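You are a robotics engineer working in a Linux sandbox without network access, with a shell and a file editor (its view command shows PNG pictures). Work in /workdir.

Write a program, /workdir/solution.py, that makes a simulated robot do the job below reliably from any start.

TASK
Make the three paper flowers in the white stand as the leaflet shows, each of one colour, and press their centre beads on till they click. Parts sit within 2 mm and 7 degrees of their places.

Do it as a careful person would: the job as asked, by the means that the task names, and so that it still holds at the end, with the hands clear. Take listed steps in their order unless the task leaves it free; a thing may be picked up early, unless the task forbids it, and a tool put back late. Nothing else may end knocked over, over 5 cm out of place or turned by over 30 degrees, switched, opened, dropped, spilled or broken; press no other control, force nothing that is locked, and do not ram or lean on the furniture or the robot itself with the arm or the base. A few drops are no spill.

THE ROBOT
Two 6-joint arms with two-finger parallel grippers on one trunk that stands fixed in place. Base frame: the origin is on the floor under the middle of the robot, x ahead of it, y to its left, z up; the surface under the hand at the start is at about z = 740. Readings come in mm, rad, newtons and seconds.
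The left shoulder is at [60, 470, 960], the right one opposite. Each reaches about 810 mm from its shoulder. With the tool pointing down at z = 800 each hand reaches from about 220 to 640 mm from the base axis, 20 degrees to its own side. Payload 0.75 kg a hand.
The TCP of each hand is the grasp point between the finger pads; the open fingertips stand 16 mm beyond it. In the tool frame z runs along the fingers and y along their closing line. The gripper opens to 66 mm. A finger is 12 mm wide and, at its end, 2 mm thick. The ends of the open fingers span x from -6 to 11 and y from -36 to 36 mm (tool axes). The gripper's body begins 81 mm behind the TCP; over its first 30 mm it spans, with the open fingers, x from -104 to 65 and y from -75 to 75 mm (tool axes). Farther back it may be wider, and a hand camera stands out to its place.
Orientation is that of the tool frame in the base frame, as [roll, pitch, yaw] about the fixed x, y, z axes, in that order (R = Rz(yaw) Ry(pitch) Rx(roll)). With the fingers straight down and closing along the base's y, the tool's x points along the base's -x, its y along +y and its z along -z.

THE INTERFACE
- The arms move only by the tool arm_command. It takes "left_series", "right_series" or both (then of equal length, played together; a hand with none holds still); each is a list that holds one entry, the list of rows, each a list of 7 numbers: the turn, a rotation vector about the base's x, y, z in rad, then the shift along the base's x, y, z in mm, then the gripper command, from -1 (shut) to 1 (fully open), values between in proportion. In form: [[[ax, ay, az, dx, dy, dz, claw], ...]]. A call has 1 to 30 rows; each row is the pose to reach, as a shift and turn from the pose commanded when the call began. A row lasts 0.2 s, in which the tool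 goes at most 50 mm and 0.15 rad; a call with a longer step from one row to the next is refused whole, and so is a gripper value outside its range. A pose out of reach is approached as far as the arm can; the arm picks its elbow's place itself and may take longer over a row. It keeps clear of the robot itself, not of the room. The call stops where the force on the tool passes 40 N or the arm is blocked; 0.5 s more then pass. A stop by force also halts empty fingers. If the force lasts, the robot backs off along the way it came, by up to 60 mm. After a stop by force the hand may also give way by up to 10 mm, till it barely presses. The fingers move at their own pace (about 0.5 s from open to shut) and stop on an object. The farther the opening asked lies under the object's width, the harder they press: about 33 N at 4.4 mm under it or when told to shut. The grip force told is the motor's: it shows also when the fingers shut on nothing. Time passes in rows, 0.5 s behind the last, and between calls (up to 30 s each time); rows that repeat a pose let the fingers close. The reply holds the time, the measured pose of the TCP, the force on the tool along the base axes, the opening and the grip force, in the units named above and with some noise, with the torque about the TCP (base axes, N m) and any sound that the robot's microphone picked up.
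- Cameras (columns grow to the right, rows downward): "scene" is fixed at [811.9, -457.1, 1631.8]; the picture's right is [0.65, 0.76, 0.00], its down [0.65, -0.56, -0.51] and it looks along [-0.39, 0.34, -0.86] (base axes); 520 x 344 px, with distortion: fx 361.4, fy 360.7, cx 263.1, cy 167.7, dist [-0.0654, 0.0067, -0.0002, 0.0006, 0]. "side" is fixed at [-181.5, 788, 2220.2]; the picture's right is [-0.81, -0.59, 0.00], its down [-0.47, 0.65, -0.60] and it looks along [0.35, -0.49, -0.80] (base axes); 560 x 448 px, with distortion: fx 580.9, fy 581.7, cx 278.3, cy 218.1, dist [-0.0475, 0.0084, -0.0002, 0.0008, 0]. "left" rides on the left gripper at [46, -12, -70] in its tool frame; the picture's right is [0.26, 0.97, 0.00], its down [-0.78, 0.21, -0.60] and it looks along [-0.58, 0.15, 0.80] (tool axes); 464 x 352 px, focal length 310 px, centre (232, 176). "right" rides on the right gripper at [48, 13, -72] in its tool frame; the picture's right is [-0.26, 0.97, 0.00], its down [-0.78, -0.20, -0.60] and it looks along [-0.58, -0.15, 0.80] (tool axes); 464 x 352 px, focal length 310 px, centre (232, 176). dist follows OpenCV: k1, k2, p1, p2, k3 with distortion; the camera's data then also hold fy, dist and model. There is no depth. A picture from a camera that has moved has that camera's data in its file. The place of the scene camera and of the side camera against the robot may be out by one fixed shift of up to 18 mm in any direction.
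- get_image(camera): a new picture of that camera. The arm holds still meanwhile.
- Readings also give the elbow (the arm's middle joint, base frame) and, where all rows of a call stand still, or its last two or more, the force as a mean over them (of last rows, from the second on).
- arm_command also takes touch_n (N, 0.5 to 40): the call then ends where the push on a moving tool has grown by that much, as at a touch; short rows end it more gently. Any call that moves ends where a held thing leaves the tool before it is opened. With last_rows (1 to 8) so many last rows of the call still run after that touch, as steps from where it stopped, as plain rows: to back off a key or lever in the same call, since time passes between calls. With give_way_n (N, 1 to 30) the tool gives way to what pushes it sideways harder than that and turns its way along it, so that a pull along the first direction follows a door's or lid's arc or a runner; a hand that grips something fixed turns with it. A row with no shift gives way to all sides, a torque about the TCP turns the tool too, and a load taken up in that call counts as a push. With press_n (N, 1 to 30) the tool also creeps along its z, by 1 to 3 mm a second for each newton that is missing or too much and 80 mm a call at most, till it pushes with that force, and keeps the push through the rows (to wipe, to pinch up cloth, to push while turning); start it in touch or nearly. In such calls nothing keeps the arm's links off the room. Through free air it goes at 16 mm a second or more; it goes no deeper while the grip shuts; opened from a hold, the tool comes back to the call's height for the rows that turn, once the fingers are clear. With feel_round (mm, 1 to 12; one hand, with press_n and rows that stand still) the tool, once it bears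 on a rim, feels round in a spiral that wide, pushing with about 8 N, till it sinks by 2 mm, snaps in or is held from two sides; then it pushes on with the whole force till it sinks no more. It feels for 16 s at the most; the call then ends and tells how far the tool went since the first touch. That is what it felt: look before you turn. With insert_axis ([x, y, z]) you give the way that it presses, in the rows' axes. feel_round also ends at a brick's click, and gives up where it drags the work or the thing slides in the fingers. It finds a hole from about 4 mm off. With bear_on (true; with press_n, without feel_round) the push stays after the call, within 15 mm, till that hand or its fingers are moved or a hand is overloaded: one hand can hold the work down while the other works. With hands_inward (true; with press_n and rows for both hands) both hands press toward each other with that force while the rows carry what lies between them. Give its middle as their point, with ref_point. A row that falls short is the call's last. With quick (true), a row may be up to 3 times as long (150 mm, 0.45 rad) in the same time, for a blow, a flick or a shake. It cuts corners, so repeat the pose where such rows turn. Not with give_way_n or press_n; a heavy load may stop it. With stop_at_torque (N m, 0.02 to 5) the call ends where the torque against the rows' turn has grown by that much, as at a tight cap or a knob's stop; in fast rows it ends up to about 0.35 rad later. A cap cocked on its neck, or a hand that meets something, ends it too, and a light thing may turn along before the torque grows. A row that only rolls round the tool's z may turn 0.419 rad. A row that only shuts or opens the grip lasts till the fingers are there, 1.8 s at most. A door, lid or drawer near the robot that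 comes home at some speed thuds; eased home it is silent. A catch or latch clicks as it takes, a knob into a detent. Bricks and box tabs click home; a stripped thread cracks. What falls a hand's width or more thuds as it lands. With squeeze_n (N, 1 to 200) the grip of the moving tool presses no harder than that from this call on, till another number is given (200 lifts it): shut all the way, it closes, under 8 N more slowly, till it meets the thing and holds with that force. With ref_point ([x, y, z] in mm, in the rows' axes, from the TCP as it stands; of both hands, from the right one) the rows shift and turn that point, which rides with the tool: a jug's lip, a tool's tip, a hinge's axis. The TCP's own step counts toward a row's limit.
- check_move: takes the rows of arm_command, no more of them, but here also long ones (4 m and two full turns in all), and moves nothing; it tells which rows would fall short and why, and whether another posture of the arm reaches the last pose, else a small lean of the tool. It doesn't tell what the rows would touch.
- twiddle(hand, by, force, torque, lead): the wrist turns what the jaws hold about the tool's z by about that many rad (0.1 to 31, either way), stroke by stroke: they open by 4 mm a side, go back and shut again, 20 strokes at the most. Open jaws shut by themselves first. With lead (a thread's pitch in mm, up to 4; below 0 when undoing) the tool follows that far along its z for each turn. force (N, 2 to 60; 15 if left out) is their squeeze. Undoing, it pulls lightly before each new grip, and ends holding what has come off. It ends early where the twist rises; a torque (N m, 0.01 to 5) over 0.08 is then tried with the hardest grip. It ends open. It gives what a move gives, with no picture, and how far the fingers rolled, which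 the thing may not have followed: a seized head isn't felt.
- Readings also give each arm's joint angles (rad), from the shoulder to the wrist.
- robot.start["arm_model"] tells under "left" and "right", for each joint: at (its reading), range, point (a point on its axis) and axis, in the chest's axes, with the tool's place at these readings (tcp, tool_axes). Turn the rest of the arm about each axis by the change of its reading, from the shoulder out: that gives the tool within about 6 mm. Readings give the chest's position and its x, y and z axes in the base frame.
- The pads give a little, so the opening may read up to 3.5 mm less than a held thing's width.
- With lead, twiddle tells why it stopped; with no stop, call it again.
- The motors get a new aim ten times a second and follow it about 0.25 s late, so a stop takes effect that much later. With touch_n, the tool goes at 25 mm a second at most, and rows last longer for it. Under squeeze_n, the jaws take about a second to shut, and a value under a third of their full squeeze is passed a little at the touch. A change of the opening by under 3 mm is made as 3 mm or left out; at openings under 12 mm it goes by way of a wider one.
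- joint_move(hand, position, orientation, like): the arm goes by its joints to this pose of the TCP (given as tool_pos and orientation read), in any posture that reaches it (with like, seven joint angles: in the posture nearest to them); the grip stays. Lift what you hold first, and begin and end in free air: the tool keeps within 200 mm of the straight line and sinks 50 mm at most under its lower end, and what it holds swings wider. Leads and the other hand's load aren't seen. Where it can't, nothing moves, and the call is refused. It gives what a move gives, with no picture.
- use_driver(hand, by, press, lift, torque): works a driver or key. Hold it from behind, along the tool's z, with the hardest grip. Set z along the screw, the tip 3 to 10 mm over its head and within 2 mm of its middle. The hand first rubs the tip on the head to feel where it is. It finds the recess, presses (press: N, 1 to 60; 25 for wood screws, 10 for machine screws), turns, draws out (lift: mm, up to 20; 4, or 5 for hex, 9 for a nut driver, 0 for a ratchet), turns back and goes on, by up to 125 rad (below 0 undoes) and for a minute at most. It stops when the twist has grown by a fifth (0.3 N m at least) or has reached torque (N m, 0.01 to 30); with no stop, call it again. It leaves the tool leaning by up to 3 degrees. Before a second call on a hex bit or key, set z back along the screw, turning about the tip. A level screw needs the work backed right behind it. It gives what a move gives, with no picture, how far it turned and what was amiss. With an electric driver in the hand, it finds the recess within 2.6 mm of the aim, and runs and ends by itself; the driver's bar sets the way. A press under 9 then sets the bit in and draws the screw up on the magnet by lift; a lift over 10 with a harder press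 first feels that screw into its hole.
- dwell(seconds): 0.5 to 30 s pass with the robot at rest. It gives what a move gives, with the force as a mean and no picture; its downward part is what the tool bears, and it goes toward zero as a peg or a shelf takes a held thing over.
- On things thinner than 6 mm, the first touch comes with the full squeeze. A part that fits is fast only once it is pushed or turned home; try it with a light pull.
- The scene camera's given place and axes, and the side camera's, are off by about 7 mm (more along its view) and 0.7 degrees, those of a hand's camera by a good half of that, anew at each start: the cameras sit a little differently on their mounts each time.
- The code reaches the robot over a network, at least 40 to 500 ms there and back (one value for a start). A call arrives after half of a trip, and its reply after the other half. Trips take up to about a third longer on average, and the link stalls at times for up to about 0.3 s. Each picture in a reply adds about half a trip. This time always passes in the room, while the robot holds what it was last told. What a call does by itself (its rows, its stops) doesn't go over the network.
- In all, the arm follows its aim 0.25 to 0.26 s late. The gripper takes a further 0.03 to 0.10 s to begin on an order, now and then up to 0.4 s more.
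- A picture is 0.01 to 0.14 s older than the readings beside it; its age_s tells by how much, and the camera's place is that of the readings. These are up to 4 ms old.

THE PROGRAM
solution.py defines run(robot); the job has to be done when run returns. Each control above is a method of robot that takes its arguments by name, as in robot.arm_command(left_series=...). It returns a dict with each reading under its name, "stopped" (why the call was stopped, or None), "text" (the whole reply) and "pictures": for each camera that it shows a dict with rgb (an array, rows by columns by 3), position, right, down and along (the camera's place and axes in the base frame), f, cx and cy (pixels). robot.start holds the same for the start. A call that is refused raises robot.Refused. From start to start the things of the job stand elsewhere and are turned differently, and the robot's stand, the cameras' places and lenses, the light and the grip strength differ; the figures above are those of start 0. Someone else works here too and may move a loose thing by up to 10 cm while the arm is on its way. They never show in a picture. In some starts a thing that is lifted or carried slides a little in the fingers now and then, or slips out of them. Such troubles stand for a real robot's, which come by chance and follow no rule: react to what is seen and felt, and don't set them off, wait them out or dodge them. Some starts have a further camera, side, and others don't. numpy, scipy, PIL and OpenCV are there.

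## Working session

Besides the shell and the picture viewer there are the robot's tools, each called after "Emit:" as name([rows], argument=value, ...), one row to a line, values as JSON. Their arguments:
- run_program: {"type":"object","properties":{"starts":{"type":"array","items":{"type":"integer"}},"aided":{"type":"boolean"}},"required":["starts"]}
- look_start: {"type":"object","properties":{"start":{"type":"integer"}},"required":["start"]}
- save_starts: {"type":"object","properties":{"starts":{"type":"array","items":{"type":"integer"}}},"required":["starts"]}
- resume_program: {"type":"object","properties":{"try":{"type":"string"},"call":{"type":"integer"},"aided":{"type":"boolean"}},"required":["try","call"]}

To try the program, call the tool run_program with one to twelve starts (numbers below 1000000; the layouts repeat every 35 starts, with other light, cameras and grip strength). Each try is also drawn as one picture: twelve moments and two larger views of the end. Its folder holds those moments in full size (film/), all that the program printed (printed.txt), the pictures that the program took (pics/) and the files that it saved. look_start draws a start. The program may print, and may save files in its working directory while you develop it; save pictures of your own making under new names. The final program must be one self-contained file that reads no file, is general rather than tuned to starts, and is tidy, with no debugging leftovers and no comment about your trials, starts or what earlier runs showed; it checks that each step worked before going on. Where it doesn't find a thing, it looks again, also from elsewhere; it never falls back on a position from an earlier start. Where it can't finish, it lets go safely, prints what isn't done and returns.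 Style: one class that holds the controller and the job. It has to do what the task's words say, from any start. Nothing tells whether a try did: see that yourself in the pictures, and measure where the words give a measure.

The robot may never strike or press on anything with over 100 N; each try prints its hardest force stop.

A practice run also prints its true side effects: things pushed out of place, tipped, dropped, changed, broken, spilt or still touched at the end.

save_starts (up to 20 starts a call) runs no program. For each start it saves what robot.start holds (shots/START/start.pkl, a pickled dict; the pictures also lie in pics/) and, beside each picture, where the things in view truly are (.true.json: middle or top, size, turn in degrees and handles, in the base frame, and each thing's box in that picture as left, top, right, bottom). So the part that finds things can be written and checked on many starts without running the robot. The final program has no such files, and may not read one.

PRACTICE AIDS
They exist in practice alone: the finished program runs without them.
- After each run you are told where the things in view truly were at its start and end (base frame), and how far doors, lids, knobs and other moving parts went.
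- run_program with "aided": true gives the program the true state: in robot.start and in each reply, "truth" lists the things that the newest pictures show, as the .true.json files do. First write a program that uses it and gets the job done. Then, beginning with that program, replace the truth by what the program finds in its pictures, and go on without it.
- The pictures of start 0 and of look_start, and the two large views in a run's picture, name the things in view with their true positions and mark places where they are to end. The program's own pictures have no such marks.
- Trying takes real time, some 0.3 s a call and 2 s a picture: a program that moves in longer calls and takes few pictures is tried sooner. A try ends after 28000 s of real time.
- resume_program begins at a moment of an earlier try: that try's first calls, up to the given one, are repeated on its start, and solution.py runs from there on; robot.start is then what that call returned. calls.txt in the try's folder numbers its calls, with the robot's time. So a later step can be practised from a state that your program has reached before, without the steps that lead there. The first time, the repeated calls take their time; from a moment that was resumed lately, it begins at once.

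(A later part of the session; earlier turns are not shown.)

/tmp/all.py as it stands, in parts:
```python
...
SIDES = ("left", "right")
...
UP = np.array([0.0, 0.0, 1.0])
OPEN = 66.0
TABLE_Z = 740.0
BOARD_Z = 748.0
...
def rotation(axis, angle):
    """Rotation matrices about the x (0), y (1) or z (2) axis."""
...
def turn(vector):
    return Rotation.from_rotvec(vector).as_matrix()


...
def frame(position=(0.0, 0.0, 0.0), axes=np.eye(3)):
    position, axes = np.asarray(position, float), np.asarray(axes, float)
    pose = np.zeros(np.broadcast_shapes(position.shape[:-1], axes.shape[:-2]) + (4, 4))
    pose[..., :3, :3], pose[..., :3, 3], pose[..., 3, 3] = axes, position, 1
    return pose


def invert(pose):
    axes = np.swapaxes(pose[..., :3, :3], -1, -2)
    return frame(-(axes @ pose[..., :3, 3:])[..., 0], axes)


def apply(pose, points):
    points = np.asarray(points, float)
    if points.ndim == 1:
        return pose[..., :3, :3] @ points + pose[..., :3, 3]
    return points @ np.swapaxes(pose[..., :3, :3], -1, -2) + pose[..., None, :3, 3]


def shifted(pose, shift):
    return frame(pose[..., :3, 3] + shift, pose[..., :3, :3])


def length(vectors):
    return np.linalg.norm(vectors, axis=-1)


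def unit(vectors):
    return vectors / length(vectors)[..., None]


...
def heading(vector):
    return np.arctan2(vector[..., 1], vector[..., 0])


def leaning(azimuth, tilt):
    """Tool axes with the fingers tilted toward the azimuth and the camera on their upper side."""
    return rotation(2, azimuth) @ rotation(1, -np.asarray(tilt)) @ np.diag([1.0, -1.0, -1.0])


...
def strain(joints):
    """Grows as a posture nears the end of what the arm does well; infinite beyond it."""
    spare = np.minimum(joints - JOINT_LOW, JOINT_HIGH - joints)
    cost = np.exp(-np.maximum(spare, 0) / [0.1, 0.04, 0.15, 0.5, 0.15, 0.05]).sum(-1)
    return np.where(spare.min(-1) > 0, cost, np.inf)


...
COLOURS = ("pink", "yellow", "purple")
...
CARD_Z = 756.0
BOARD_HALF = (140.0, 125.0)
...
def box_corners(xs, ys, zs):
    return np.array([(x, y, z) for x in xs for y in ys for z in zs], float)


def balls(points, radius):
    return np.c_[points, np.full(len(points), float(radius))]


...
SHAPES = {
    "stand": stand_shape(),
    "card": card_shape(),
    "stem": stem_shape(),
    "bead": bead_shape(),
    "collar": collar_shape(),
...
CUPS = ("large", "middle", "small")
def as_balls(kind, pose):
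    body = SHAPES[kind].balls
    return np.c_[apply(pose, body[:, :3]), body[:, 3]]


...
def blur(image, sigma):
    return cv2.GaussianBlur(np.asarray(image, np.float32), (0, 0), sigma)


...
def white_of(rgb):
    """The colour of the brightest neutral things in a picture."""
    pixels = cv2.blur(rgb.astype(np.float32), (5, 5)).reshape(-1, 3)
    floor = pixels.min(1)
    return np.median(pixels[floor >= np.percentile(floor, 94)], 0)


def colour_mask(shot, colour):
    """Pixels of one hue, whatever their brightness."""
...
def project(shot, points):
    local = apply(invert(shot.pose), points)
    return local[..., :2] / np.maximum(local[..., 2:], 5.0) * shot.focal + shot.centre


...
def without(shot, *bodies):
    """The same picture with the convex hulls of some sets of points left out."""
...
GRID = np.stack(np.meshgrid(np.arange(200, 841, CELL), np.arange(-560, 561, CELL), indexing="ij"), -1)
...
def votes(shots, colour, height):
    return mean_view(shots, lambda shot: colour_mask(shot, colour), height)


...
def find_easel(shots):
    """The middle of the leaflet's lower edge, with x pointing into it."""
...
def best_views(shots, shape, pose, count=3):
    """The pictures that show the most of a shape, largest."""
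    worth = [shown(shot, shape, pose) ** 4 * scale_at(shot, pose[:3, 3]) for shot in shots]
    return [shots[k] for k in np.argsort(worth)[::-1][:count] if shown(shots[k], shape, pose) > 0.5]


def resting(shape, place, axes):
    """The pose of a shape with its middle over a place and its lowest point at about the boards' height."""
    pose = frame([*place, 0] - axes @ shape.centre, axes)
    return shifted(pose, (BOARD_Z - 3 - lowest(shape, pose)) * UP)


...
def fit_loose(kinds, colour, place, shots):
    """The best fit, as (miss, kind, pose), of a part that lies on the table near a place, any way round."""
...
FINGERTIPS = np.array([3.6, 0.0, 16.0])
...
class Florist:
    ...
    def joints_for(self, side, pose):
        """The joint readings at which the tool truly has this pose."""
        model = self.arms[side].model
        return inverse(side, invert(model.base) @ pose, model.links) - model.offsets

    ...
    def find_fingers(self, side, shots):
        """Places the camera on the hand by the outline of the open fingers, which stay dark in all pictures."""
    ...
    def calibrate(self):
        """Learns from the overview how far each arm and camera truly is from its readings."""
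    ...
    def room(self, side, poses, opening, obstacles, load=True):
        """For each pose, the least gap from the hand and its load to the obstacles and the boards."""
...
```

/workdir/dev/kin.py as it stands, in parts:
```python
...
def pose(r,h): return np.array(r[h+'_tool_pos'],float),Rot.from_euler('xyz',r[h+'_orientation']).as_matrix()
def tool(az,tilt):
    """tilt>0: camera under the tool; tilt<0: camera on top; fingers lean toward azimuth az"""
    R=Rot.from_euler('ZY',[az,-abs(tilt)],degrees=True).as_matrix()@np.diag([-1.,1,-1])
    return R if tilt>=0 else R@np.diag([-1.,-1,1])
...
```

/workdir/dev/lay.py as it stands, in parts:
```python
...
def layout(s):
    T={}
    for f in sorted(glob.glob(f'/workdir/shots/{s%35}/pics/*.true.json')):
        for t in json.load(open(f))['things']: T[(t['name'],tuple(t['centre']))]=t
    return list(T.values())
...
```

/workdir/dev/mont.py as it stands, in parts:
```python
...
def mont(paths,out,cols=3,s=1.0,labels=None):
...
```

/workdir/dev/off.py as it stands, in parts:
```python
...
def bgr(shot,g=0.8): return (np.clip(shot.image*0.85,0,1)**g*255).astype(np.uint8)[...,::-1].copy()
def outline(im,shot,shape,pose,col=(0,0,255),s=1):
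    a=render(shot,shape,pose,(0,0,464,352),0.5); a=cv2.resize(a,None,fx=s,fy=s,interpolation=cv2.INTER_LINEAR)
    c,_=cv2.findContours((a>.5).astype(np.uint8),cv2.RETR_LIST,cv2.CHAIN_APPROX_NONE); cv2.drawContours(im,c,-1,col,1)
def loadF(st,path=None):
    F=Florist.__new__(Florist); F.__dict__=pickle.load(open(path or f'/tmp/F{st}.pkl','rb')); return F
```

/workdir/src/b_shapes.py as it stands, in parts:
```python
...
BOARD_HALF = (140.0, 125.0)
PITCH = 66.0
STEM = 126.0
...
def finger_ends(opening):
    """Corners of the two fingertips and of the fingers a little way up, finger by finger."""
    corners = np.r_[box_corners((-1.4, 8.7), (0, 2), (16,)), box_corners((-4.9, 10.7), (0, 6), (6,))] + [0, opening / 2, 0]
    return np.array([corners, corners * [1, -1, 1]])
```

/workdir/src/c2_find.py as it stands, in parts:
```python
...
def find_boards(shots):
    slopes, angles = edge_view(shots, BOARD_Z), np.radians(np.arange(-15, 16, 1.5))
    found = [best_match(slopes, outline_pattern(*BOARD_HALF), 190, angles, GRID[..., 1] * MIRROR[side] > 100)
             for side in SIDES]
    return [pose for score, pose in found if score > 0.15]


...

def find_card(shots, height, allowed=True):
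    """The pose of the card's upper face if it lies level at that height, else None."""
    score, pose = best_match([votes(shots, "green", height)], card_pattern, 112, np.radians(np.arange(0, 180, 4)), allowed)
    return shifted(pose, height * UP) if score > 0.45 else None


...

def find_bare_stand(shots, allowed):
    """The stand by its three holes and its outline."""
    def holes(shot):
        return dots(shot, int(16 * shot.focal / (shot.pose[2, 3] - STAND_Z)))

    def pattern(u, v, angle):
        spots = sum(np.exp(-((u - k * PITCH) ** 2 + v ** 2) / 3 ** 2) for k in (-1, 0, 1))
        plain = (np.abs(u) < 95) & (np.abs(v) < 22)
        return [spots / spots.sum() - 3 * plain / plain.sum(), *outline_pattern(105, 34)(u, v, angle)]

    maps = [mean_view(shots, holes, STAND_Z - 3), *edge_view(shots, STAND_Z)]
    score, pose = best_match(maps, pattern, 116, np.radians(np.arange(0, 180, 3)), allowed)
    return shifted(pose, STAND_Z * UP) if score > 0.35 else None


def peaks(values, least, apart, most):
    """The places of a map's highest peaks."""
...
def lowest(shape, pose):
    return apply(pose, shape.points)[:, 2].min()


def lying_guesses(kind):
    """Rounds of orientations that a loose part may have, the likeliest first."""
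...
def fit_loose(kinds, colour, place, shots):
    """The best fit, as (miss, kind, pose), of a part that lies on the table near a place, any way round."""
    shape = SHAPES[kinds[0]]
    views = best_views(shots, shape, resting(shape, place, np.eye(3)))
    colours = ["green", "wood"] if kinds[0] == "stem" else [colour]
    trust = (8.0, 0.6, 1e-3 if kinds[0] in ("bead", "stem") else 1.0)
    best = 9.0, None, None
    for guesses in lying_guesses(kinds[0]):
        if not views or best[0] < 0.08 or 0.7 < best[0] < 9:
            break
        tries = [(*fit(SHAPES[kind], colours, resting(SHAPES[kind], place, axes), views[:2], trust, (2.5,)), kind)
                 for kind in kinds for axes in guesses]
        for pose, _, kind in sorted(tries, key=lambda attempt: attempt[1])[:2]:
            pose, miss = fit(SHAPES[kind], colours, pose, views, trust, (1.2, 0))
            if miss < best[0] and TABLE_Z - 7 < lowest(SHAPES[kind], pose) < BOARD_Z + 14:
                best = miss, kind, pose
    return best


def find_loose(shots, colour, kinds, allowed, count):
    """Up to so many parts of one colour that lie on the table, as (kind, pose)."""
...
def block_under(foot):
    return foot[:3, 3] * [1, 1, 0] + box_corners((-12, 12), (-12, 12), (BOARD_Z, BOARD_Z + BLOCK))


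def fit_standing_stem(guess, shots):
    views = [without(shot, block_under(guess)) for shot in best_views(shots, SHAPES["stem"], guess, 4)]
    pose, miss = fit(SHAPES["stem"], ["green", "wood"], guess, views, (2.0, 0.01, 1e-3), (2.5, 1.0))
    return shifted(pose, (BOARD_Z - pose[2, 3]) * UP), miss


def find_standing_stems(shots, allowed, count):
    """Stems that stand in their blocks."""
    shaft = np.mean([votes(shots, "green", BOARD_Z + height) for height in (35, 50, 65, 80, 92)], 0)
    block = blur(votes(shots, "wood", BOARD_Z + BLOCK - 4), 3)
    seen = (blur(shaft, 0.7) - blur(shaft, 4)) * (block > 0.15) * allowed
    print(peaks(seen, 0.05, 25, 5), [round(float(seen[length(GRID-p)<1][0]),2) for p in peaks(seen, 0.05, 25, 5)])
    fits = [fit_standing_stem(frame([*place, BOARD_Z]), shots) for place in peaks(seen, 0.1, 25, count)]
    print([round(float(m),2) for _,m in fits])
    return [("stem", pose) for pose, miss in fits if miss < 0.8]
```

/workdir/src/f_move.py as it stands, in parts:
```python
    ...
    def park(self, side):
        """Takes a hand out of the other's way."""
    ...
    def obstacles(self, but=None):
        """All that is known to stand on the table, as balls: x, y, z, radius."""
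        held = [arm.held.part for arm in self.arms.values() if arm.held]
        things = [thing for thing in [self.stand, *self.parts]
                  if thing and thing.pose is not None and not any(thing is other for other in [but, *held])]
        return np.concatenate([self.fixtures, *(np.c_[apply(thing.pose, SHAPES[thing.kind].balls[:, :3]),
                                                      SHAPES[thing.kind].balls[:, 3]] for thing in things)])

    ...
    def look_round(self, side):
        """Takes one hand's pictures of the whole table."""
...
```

View /workdir/view/a.png

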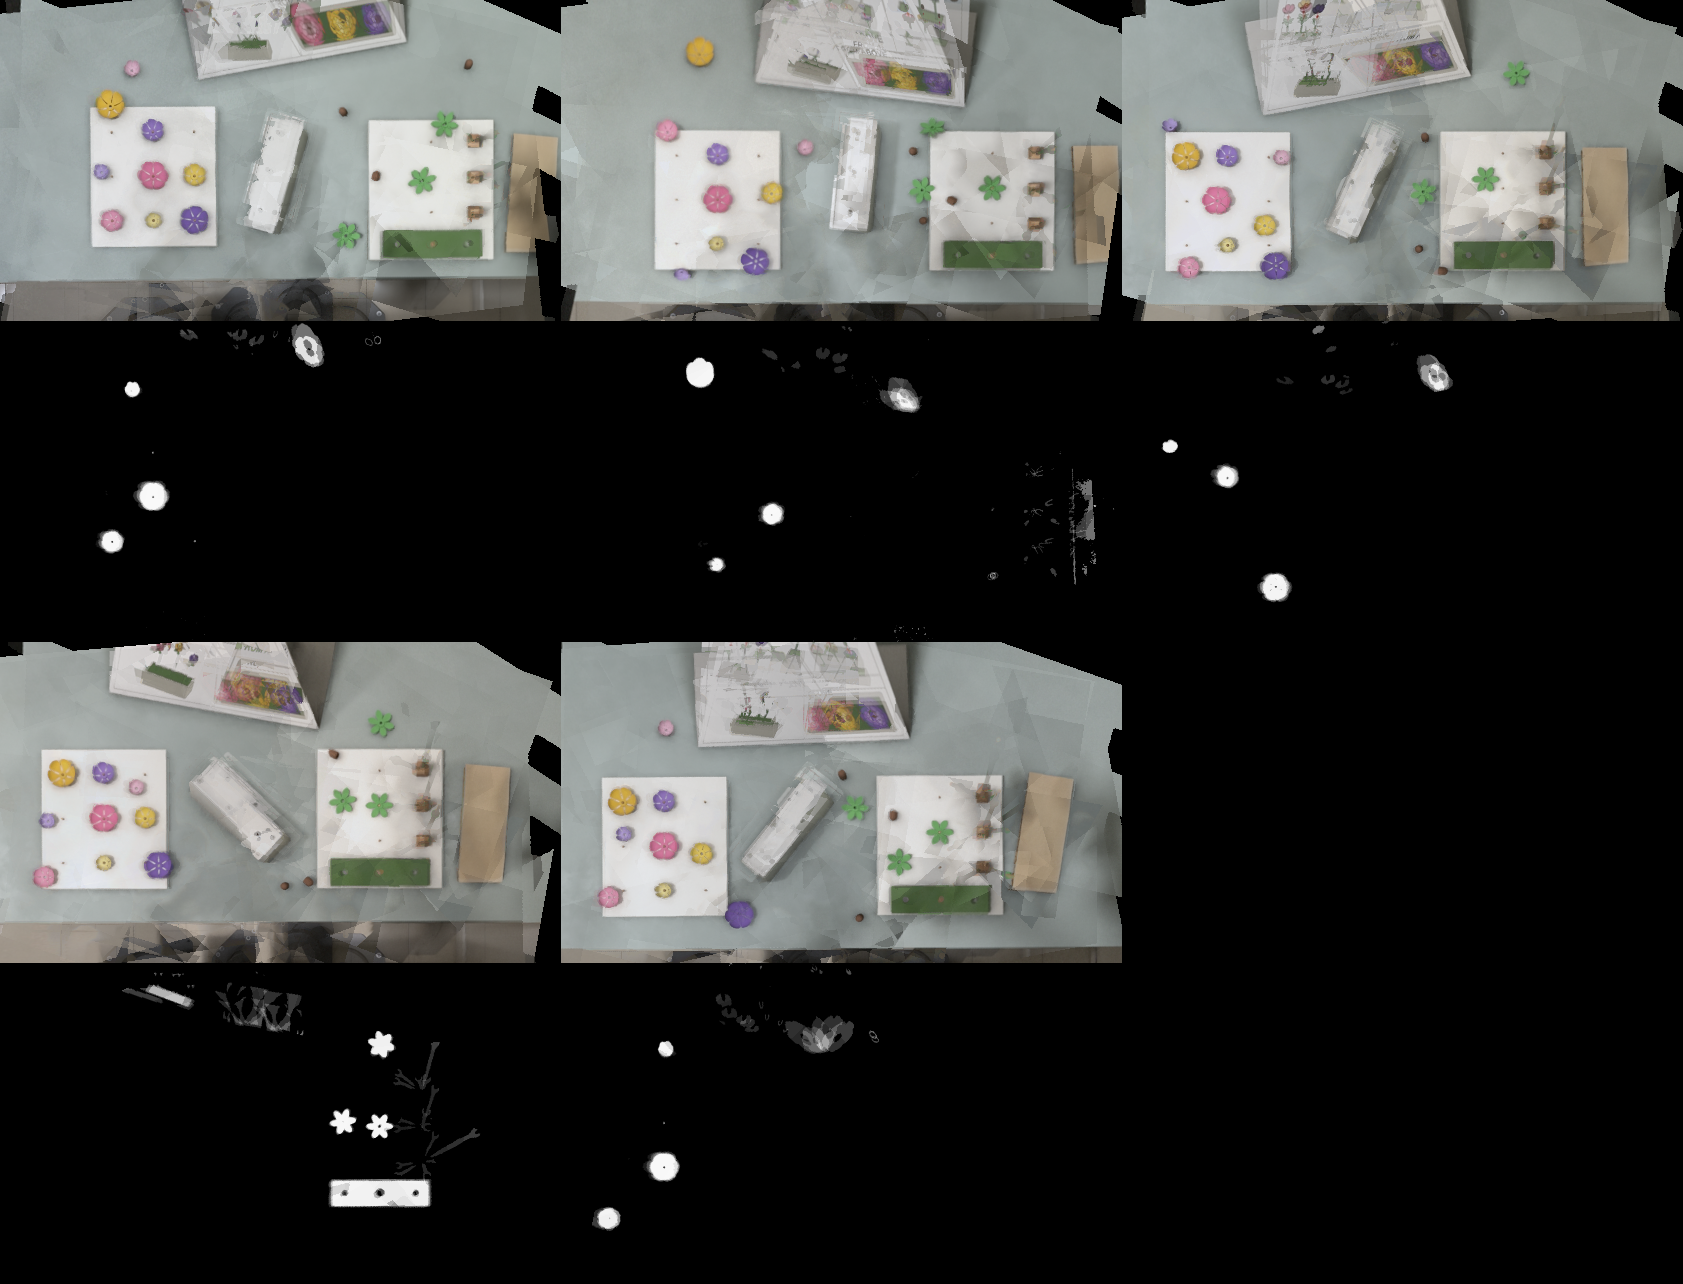

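```bash
cd /workdir && cat > dev/t14.py <<'E'
exec(open('/workdir/dev/off.py').read())
ims=[]
for st in (3,5,18):
    F=loadF(st); sh=F.overview; E=find_easel(sh); print(E[:3,3],np.degrees(heading(E[:,0])))
    for k in (2,3,12,13):
        s=sh[k]; im=bgr(s)
        for lean,col in ((60,(0,0,255)),(90,(0,255,0)),(120,(255,0,0))):
            P=project(s,apply(E,np.array([[0,-205,740],[0,205,740],[lean,205,1000],[lean,-205,1000]],float)))
            cv2.polylines(im,[P.round().astype(np.int32)],True,col,1)
        ims.append(im)
mont(ims,'view/a.png',4,1.0)
ims=[]
for st,col,p in ((14,'purple',(590,462)),(5,'yellow',(352,350))):
    F=loadF(st); sh=F.overview
    for s in sh: s.masks={}
    v=blur(votes(sh,col,752),3)*(length(GRID-p)<30); p=GRID[np.unravel_index(np.argmax(v),v.shape)]; print(p)
    m,k,T=fit_loose(['small'],col,p,sh); print(m,T)
    for s in best_views(sh,SHAPES['small'],resting(SHAPES['small'],p,np.eye(3))):
        c=project(s,np.array([*p,752.])).astype(int); im=bgr(s); im=cv2.resize(im,None,fx=4,fy=4,interpolation=cv2.INTER_CUBIC)
        mk=cv2.resize(colour_mask(s,col).astype(np.uint8),None,fx=4,fy=4,interpolation=cv2.INTER_NEAREST); cv2.drawContours(im,cv2.findContours(mk,cv2.RETR_LIST,cv2.CHAIN_APPROX_NONE)[0],-1,(0,255,0),1)
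        if T is not None: outline(im,s,SHAPES['small'],T,s=4)
        ims.append(im[max(c[1]*4-130,0):c[1]*4+130,max(c[0]*4-130,0):c[0]*4+130])
mont(ims,'view/b.png',6,1.0)
E
python3 dev/t14.py 2>&1 | grep -v -i warn
```

```text
[726. -38.   0.] 10.200000000000003
[658. -36.   0.] -7.2
[710. 134.   0.] -10.5
[590. 464.]
0.0019203273 [[  0.92  -0.01   0.39 585.92]
 [ -0.01   1.     0.03 464.31]
 [ -0.39  -0.03   0.92 745.12]
 [  0.     0.     0.     1.  ]]
[ 200. -560.]
9.0 None
```

View /workdir/view/a.png

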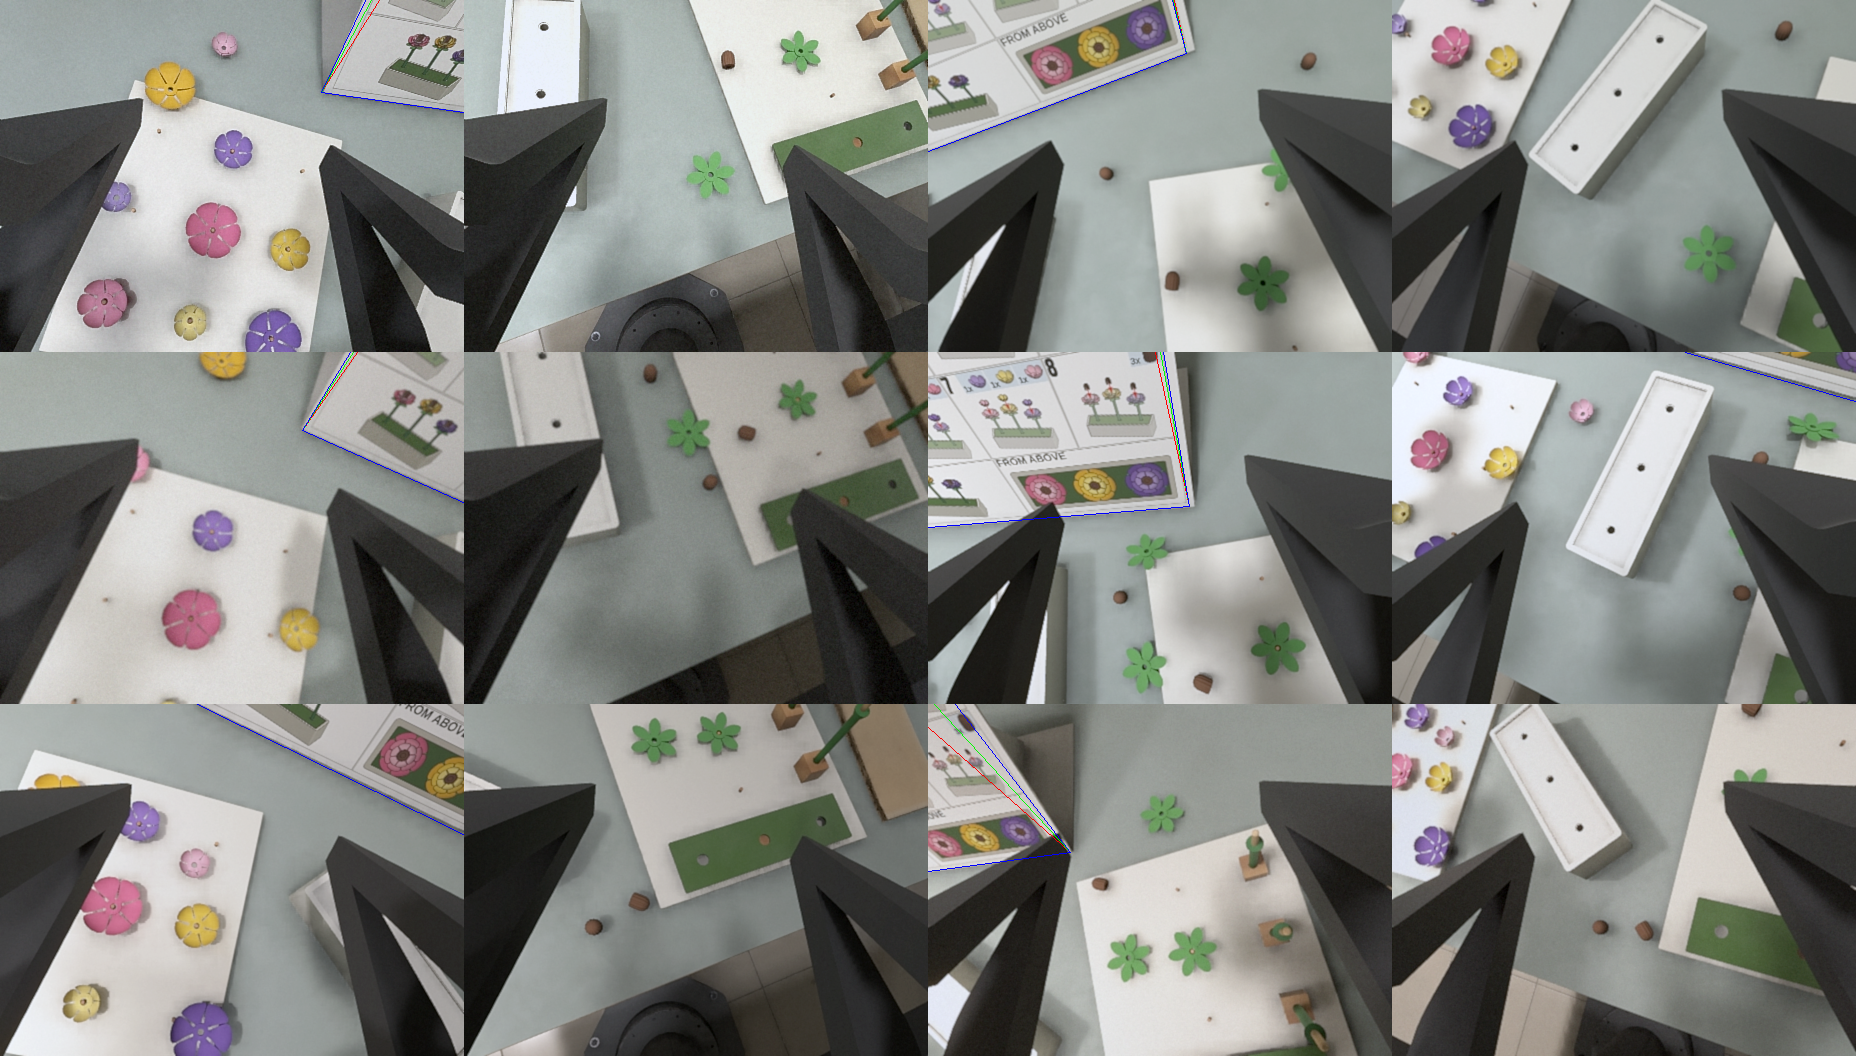

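View /workdir/view/b.png

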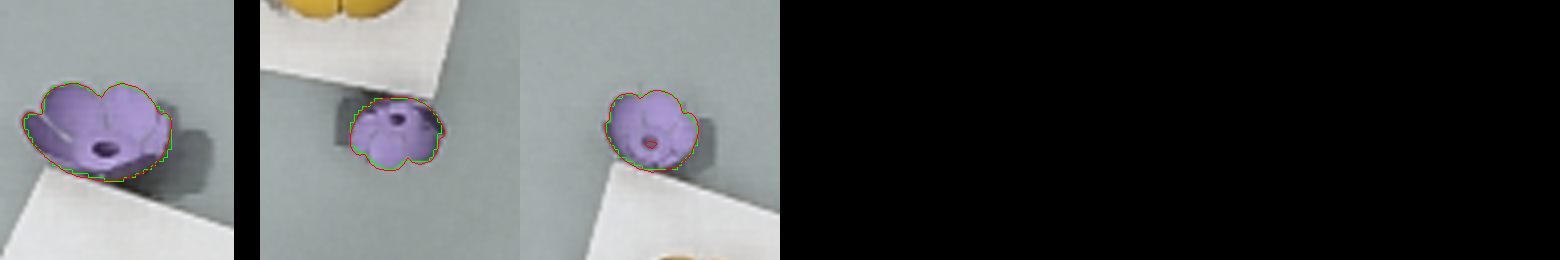

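```bash
cd /workdir && python3 - <<'E'
s=open('src/c2_find.py').read()
s=s.replace('''    print(peaks(seen, 0.05, 25, 5), [round(float(seen[length(GRID-p)<1][0]),2) for p in peaks(seen, 0.05, 25, 5)])
    fits = [fit_standing_stem(frame([*place, BOARD_Z]), shots) for place in peaks(seen, 0.1, 25, count)]
    print([round(float(m),2) for _,m in fits])
    return [("stem", pose) for pose, miss in fits if miss < 0.8]
''','''    return [("stem", frame([*place, BOARD_Z])) for place in peaks(seen, 0.28, 25, count)]
''')
i=s.index('def fit_standing_stem'); j=s.index('def find_standing_stems')
s=s[:i]+s[j:]
s=s.replace('''    for guesses in lying_guesses(kinds[0]):
        if not views''','''    for doubt, guesses in zip((0.0, 0.01, 0.06), lying_guesses(kinds[0])):
        if not views''').replace('''            if miss < best[0] and TABLE_Z - 7 < lowest(SHAPES[kind], pose) < BOARD_Z + 14:
                best = miss, kind, pose''','''            if miss + doubt < best[0] and TABLE_Z - 7 < lowest(SHAPES[kind], pose) < BOARD_Z + 14:
                best = miss + doubt, kind, pose''')
s=s.replace('''def find_card(shots''','''def easel_body(easel):
    """The corners of the space that the leaflet and its prop take up."""
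    return apply(easel, np.r_[box_corners((-3, 190), (-215, 215), [TABLE_Z]), box_corners((125, 145), (-215, 215), [1005])])


def find_card(shots''')
s+='''

def find_pegs(shots, allowed):
    seen = votes(shots, "wood", BOARD_Z + 3)
    return peaks((blur(seen, 0.8) - blur(seen, 3)) * allowed, 0.05, 25, 24)
'''
open('src/c2_find.py','w').write(s)
s=open('src/f_move.py').read()
s=s.replace('''*(np.c_[apply(thing.pose, SHAPES[thing.kind].balls[:, :3]),
                                                      SHAPES[thing.kind].balls[:, 3]] for thing in things)])''','''*(as_balls(thing.kind, thing.pose) for thing in things)])''')
open('src/f_move.py','w').write(s)
E
cat > src/g_stock.py <<'E'

    # ------------------------------------------------------------ knowing the table

    def survey(self):
        """Looks at the whole table with both hands and learns the arms' errors from the pictures."""
        for side in SIDES:
            self.park(side)
        for side in SIDES:
            shots = self.look_round(side)
            self.overview += shots
            white = np.median([white_of(shot.image) for shot in shots], 0)
            self.arms[side].white = self.arms[side].white * white
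            for shot in shots:
                shot.image /= white
            self.find_fingers(side, shots)
        return self.calibrate()

    def floor_under(self, points, margin=2.0):
        """The height of the board, or else the table, under points."""
        on_board = [(np.abs(apply(invert(board), points)[..., :2]) < np.add(BOARD_HALF, margin)).all(-1)
                    for board in self.boards]
        return np.where(np.any(on_board, 0), BOARD_Z, TABLE_Z)

    def take_stock(self):
        """Finds the furniture, the stand and all parts in the overview."""
        self.boards, self.easel = find_boards(self.overview), find_easel(self.overview)
        shots = [without(shot, easel_body(self.easel)) for shot in self.overview]
        card, stand = find_card(shots, CARD_Z + 3), find_bare_stand(shots)
        stems = find_standing_stems(shots)
        self.stand = Record(kind="stand", pose=stand)
        self.parts = [Record(kind="card", colour="green", pose=shifted(card, -3 * UP))]
        self.parts += [Record(kind="stem", colour="green", pose=pose) for pose in stems]
        blocks = [block_under(pose) for pose in stems]
        shots = [without(shot, apply(stand, SHAPES["stand"].points), apply(card, SHAPES["card"].points * 1.04), *blocks)
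                 for shot in shots]
        for colour, kinds in (*((colour, CUPS) for colour in COLOURS), ("green", ["collar"]), ("brown", ["bead"])):
            self.parts += [Record(kind=kind, colour=colour, pose=pose) for kind, pose in find_loose(shots, colour, kinds, True, 3)]
        on_board = self.floor_under(np.dstack([GRID, GRID[..., 0]]), -15) == BOARD_Z
        pegs = [[*place, BOARD_Z + 2.5] for place in find_pegs(shots, on_board)]
        rises = np.arange(0, 1.01, 1 / 14)
        leaflet = [[8 + 130 * rise, y, TABLE_Z + 260 * rise] for rise in rises for y in np.linspace(-200, 200, 21)]
        leaflet += [[x, y, TABLE_Z + z] for x in (50, 90, 130, 170) for y in (-195, 195) for z in (10, 40)]
        self.fixtures = np.concatenate([balls(apply(self.easel, leaflet), 15), balls(np.reshape(pegs, (-1, 3)), 3), *(
            balls(pose[:3, 3] + box_corners((-6, 6), (-6, 6), (6, 16)), 7) for pose in stems)])
E
python3 - <<'E'
s=open('/workdir/src/c2_find.py').read()
s=s.replace('def find_bare_stand(shots, allowed):','def find_bare_stand(shots, allowed=True):').replace('def find_standing_stems(shots, allowed, count):','def find_standing_stems(shots):').replace('''(block > 0.15) * allowed''','(block > 0.15)').replace('''[("stem", frame([*place, BOARD_Z])) for place in peaks(seen, 0.28, 25, count)]''','[frame([*place, BOARD_Z]) for place in peaks(seen, 0.28, 25, 3)]')
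open('/workdir/src/c2_find.py','w').write(s)
E
cat > dev/t13.py <<'E'
exec(open('/workdir/dev/off.py').read())
for st in map(int,sys.argv[1:]):
    F=loadF(st); t0=time.time(); L=layout(st)
    for s in F.overview: s.masks={}
    F.take_stock(); o=[]
    for P in F.parts[4:]:
        k,T=P.kind,P.pose; p=apply(T,SHAPES[k].centre); t=min(L,key=lambda t:length(t['centre']-p)); d=length((t['centre']-p)[:2]); tilt=np.degrees(np.arccos(T[2,2]))
        if tilt>12 and k!='bead': o.append('%s %s t%.0f'%(P.colour[:2],k[:3],tilt)+(' [%s d%.0f t%d]'%(t['name'][:3],d,t['tilt']) if d<20 else ' (%.0f,%.0f)'%tuple(p[:2])))
    print(st,len(F.parts),'; '.join(o),'%.0f s'%(time.time()-t0))
    pg=F.fixtures[F.fixtures[:,3]==3][:,:3]; print('   pegs',[apply(invert(F.boards[int(p[1]<0)]),p)[:2].round().astype(int).tolist() for p in pg])
    pickle.dump(F.__dict__,open(f'/tmp/G{st}.pkl','wb'))
E
(python3 dev/t13.py 0 1 3 5 8 > /tmp/o1 2>&1 &  python3 dev/t13.py 13 14 18 26 33 > /tmp/o2 2>&1; wait); cat /tmp/o1 /tmp/o2
```

```text
0 19 pu lar t27 [lar d6 t27] 17 s
   pegs [[-50, 40], [-44, 0], [89, -81], [1, -82], [-87, -82], [-88, 0], [89, 84], [96, 0], [118, -78], [-62, -92], [1, 82], [12, -90], [44, -72]]
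1 19 pu lar t29 [lar d5 t31] 16 s
   pegs [[-18, 64], [26, -2], [-44, 0], [73, 57], [96, -1], [-78, -22], [37, -102], [105, -101], [113, 65], [63, 81], [89, -83], [1, -84], [1, 80], [75, 105], [-76, -9], [49, -105], [-89, -83], [23, -106], [-89, 81], [103, 105], [29, -70], [-4, -26], [-7, -108], [-92, 11]]
3 19  16 s
   pegs [[33, 110], [119, 91], [-88, 1], [-45, -98], [2, -68], [-70, -68], [-46, 0], [30, -66], [116, -89], [96, -1], [125, 65], [1, -82], [89, 83], [89, -83], [1, 84]]
5 19 pu sma t43 (295,319); gr col t29 [lea d3 t29] 18 s
   pegs [[2, 76], [-78, -64], [96, 0], [-6, -64], [-3, -98], [22, -62], [31, -102], [96, -64], [-88, 0], [-88, 82]]
8 19 pi sma t51 [sma d8 t50]; gr col t27 [lea d5 t26] 18 s
   pegs [[-50, 48], [96, 1], [26, 0], [124, -71], [-44, 0], [-1, -82], [87, -83], [-88, -1], [87, 81], [-89, 81], [44, -66], [-1, 82], [0, -2], [-54, -66], [18, -66], [29, -98], [-3, -108]]
13 19 ye sma t16 [sma d6 t0] 15 s
   pegs [[27, -98], [-81, -91], [119, -101], [115, -91], [91, -99], [-41, -100], [-44, -2], [-88, -2], [96, -1], [112, -77], [-57, -77], [2, -84]]
14 19 pu sma t23 (588,465) 15 s
   pegs [[-78, -24], [98, -100], [96, 73], [74, 60], [-44, 0], [99, 105], [-88, 0], [26, 0], [-62, -90], [0, -82], [69, 100], [96, 0], [-30, -84], [88, -82], [0, -106], [-88, 82], [2, -80], [118, 87], [-4, -22], [98, -26], [-34, -58], [24, -26], [-88, -82], [28, -102]]
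18 19  18 s
   pegs [[124, 88], [80, 90], [24, -98], [94, -100], [76, 58], [98, 108], [-80, -98], [-16, -90], [108, 62], [116, 88], [-90, 0], [96, 0], [-44, -102], [60, -94], [20, -94], [18, -16], [4, -64], [-44, 0], [124, -78], [122, -22], [-54, -24], [-88, 80], [-28, 94]]
26 19 pu lar t31 [lar d9 t30] 20 s
   pegs [[56, 98], [-14, 50], [24, -98], [96, 0], [96, -100], [-58, -30], [124, -84], [-90, -1], [16, -26], [-58, -88], [70, -104], [-1, 84], [47, -55], [22, -77], [26, 0]]
33 19  15 s
   pegs [[56, 92], [80, 92], [-80, -26], [97, -101], [96, 71], [117, 95], [-44, -2], [74, 60], [-88, 0], [-34, -64], [-111, -103], [-8, -78], [31, -102], [1, -102], [120, -31], [-88, -82], [-4, -26], [2, -88], [-26, -90], [90, -82], [-39, -108]]
```

```bash
cd /workdir && python3 - <<'E'
s=open('src/c2_find.py').read()
s=s[:s.index('\n\ndef find_pegs')]
s=s.replace('''    return [pose for score, pose in found if score > 0.15]''','''    return [pose for _, pose in found]''')
open('src/c2_find.py','w').write(s)
s=open('src/g_stock.py').read()
s=s.replace('''        on_board = self.floor_under(np.dstack([GRID, GRID[..., 0]]), -15) == BOARD_Z
        pegs = [[*place, BOARD_Z + 2.5] for place in find_pegs(shots, on_board)]
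''','''        pegs = np.concatenate([apply(board, box_corners(*rows, [BOARD_Z + 2.5])) for board, rows in zip(self.boards, PEGS)])
''').replace('balls(np.reshape(pegs, (-1, 3)), 3)','balls(pegs, 3)')
open('src/g_stock.py','w').write(s)
s=open('src/b_shapes.py').read()
s=s.replace('PITCH = 66.0','PEGS = (((-88, 0, 88), (-82, 0, 82)), ((-44, 26, 96), (0,)))\nPITCH = 66.0')
s+='''

def pinch_point(tilt, depth):
    """The middle of the fingers' faces at a height above their lowest corner, in the frame of the tilted tool."""
    outline = np.array([[-18.9, 0, -34], [-1.4, 0, 16], [8.7, 0, 16], [18.7, 0, -34], [-18.9, 0, -34]])
    heights = outline @ leaning(0, tilt)[2]
    heights -= heights.min() + depth
    return np.mean([a + (b - a) * ha / (ha - hb)
                    for a, b, ha, hb in zip(outline, outline[1:], heights, heights[1:]) if ha * hb < 0], 0)


def grasp_table(places, spins, tilts, depths, width, squeeze, turns):
    """Ways to hold a part: tool poses in its frame, each with a cost.

    Places (x and z on the part), tilts (degrees) and depths (of the fingertips under the place) map to costs.
    Turns is how many times the part looks the same in a full turn.
    """
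    poses, costs = [], []
    for (x, z), place_cost in places.items():
        for tilt, tilt_cost in tilts.items():
            for depth, depth_cost in depths.items():
                hold = frame([x, 0, z], leaning(np.arange(spins) * 2 * np.pi / spins, np.radians(tilt)))
                poses += list(hold @ frame(-pinch_point(np.radians(tilt), depth)))
                costs += [place_cost + tilt_cost + depth_cost] * spins
    return Record(poses=np.array(poses), costs=np.array(costs), width=width, squeeze=squeeze,
                  symmetry=frame(axes=rotation(2, np.arange(turns) * 2 * np.pi / turns)))


PETAL_TILTS = {30: 0, 23: 0.15, 37: 0.15, 15: 0.6, 43: 0.6, 50: 1.2, 5: 1.5, 60: 2.5, -10: 3}
GRASPS = {
    "card": grasp_table({(0, 1.5): 0, (25, 1.5): 0.5, (-25, 1.5): 0.5}, 2,
                        {20: 0, 10: 0.1, 30: 0.1, 0: 0.4, 38: 0.5, -15: 1, -30: 1.5, -42: 2}, {4: 0}, 54, 6, 2),
    "stem": grasp_table({(0, 80): 0}, 24, {55: 0, 48: 0.3, 62: 0.3, 70: 0.8}, {10: 0}, 7, 15, 24),
    "bead": grasp_table({(0, 9): 0}, 24, {30: 0, 22: 0.2, 38: 0.2, 45: 0.8}, {5: 0}, 15, 15, 24),
    "collar": grasp_table({(0, 7.3): 0}, 12, PETAL_TILTS, {4.5: 0, 3: 1}, 54, 5, 6),
    **{kind: grasp_table({(0, SHAPES[kind].height - 1): 0}, 12, PETAL_TILTS, {7: 0, 4: 0.7}, 2 * SHAPES[kind].radius, 5, 6)
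       for kind in CUPS},
}
'''
open('src/b_shapes.py','w').write(s)
E
cat > src/h_plan.py <<'E'

    # ------------------------------------------------------------ choosing grasps

    def pose_costs(self, side, poses, opening, obstacles, headroom):
        """How poor tool poses are, for the arm and for the room round the hand; infinite for those that won't do."""
        costs = strain(self.joints_for(side, poses)) + strain(self.joints_for(side, shifted(poses, headroom * UP)))
        able = np.isfinite(costs)
        if able.any():
            gaps = np.minimum(*(self.room(side, shifted(poses[able], up * UP), opening, obstacles, load=False)
                                for up in (0, 20)))
            ends = apply(poses[able], finger_ends(opening).reshape(-1, 3))
            clear = (ends[..., 2] - self.floor_under(ends)).min(-1) > 0.5
            costs[able] += np.where(clear & (gaps > 0), 2 * np.exp(-np.abs(gaps) / 4), np.inf)
        return costs

    def best_goal(self, side, kind, grasp, goals, obstacles):
        """Of some poses for a part, the one that suits a grasp best, and its cost."""
        costs = self.pose_costs(side, goals @ grasp, min(GRASPS[kind].width + 8, OPEN), obstacles, 35)
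        return goals[np.argmin(costs)], costs.min()

    def plan(self, part, goals, sides=SIDES):
        """The best hand and grasp for taking a part to one of the goals, or None."""
        table, obstacles = GRASPS[part.kind], self.obstacles(but=part)
        best = Record(cost=np.inf)
        for side in sides:
            costs = table.costs + self.pose_costs(side, part.pose @ table.poses, min(table.width + 14, OPEN), obstacles, 40)
            for k in np.argsort(costs):
                if costs[k] >= best.cost:
                    break
                cost = costs[k] + self.best_goal(side, part.kind, table.poses[k], goals, obstacles)[1]
                if cost < best.cost:
                    best = Record(cost=cost, side=side, grasp=table.poses[k])
        return best if best.cost < np.inf else None

    def viewpoints(self, side, target, distance):
        """Tool poses from which the camera looks down on a point, the best first."""
        tilts = np.radians(np.repeat([28, 20, 36, 44, 52], 24))
        axes = leaning(np.tile(np.arange(24) * np.pi / 12, 5), tilts)
        eye = self.arms[side].model.mount[:3, 3]
        poses = frame(target - axes @ (eye + distance * unit(FINGERTIPS + [4, 0, 0] - eye)), axes)
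        costs = self.pose_costs(side, poses, OPEN, self.obstacles(), 10) + 6 * (tilts - np.radians(28)) ** 2
        costs += 0.1 * length(self.joints_for(side, poses) - self.arms[side].joints)
        return poses[np.argsort(costs)[:np.isfinite(costs).sum()]]
E
cat > dev/t15.py <<'E'
exec(open('/workdir/dev/off.py').read())
def desc(F,P,pl,goals):
    if pl is None: return 'NONE'
    g=pl.grasp; T=P.pose@g; goal,c=F.best_goal(pl.side,P.kind,g,goals,F.obstacles(P))
    return '%s%.1f t%.0f'%(pl.side[0],pl.cost,np.degrees(np.arctan2(g[2,0],-g[2,2])))
for st in map(int,sys.argv[1:]):
    F=loadF(st,f'/tmp/G{st}.pkl'); t0=time.time(); S=F.stand.pose; print(st,S[:2,3],np.degrees(heading(S[:,0])).round())
    o=[]
    for P in F.parts:
        sy=GRASPS[P.kind].symmetry
        if P.kind=='card': gs=[S@frame([0,0,3])@sy]
        else: gs=[S@frame([k*PITCH,0,(-35 if P.kind=='stem' else 70)])@sy for k in ((-1,0,1) if P.colour in('green','brown') else [COLOURS.index(P.colour)-1])]
        o.append(P.kind[:3]+' '+'/'.join(desc(F,P,F.plan(P,g),g) for g in gs))
    print('  ','; '.join(o),'%.1f s'%(time.time()-t0))
E
(python3 dev/t13.py 0 1 3 5 8 > /tmp/o1 2>&1 &  python3 dev/t13.py 13 14 18 26 33 > /tmp/o2 2>&1; wait); python3 dev/t15.py 0 1 5 14 26 33
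```

```text
0 [452. -32.] 94.0
   car r2.1 t30; ste r0.6 t55/r0.6 t55/r0.7 t55; ste r0.5 t55/r0.5 t55/r0.6 t55; ste r0.5 t55/r0.6 t55/r0.6 t55; lar l1.4 t37; mid l1.3 t43; sma l1.6 t37; lar l0.9 t37; mid l0.4 t30; sma l0.3 t30; lar l0.3 t30; mid l0.3 t30; sma l0.4 t30; col r0.5 t30/r0.5 t30/r0.7 t30; col r0.4 t23/r0.4 t23/r0.5 t23; col r0.2 t30/r0.3 t30/r0.3 t30; bea NONE/NONE/NONE; bea r0.5 t30/r0.5 t30/r0.5 t30; bea r0.2 t30/r0.2 t30/r0.3 t30 1.2 s
1 [432.  76.] 90.0
   car r2.3 t30; ste r0.7 t55/r0.8 t55/r1.3 t55; ste r0.6 t55/r0.7 t55/r1.2 t55; ste r0.7 t55/r0.8 t55/r1.3 t55; lar l0.2 t30; mid l0.3 t30; sma l0.8 t30; mid l0.4 t30; lar l0.3 t30; sma l0.2 t30; lar l0.2 t30; mid l0.3 t30; sma l0.7 t30; col r0.6 t30/r0.9 t37/NONE; col r0.4 t30/r1.0 t30/NONE; col l0.3 t30/l0.3 t30/l0.3 t30; bea NONE/NONE/NONE; bea NONE/NONE/NONE; bea NONE/NONE/NONE 1.1 s
5 [484. -34.] 175.0
   car r2.0 t30; ste r0.7 t55/r0.6 t55/r0.6 t55; ste r0.7 t55/r0.6 t55/r0.5 t55; ste r0.7 t55/r0.7 t55/r0.6 t55; lar l1.4 t43; mid l1.3 t43; sma l1.8 t37; lar l1.9 t37; mid l0.5 t30; sma l0.4 t30; mid l0.3 t30; lar l0.2 t30; sma l0.9 t37; col r0.5 t30/r0.4 t30/r0.3 t30; col r0.7 t37/r0.6 t37/r0.6 t37; col r0.4 t30/r0.3 t30/r0.2 t30; bea NONE/NONE/NONE; bea r0.8 t30/r0.5 t22/r0.5 t22; bea r0.4 t30/r0.3 t30/r0.3 t30 1.0 s
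14 [464.  80.] 156.0
   car l5.8 t38; ste r0.9 t55/r0.8 t55/r0.7 t55; ste r1.0 t55/r0.9 t55/r0.8 t55; ste r1.0 t55/r0.9 t55/r0.8 t55; lar l0.3 t30; mid l0.3 t30; sma l0.4 t30; lar l0.7 t30; mid l0.3 t30; sma l0.2 t30; lar l0.2 t30; mid l0.3 t30; sma l0.2 t30; col l1.6 t23/r1.3 t37/r0.9 t30; col r3.4 t37/r1.9 t30/r1.3 t30; col r1.5 t37/r0.9 t37/r1.5 t37; bea NONE/NONE/NONE; bea r0.9 t38/r0.7 t38/r0.6 t38; bea l0.4 t30/l0.4 t30/l0.4 t30 1.1 s
26 [430. 102.] 3.0
   car NONE; ste r0.8 t55/r0.9 t55/r1.3 t55; ste r0.6 t55/r0.7 t55/r1.2 t55; ste r0.7 t55/r0.8 t55/r1.3 t55; lar l0.3 t30; mid l0.2 t30; sma l0.3 t30; lar l0.4 t30; mid l0.3 t30; sma l0.2 t30; lar l0.2 t30; mid l0.3 t30; sma l0.3 t30; col r0.6 t30/r0.9 t37/r2.5 t43; col r0.9 t30/r1.4 t37/r2.9 t43; col r1.8 t30/r2.3 t37/r3.7 t43; bea r0.6 t30/r0.8 t38/r1.9 t45; bea r0.4 t30/r0.7 t38/r1.8 t45; bea r0.4 t30/l0.4 t30/l0.4 t30 1.1 s
33 [464. 110.] 142.0
   car NONE; ste r1.0 t55/r1.0 t55/r1.2 t55; ste r1.1 t55/r1.1 t55/r1.3 t55; ste r1.0 t55/r1.1 t55/r1.2 t55; lar l0.3 t30; mid l0.2 t30; sma l0.4 t30; lar l0.4 t30; mid l0.5 t30; sma l0.2 t30; lar l0.3 t30; mid l0.2 t30; sma l0.2 t30; col NONE/r2.1 t37/r2.3 t37; col l1.5 t37/l1.5 t37/l1.4 t37; col r3.0 t43/r2.8 t37/r2.7 t43; bea r1.3 t38/r1.6 t38/r1.7 t38; bea NONE/NONE/NONE; bea l0.3 t30/l0.3 t30/l0.2 t30 1.2 s
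```

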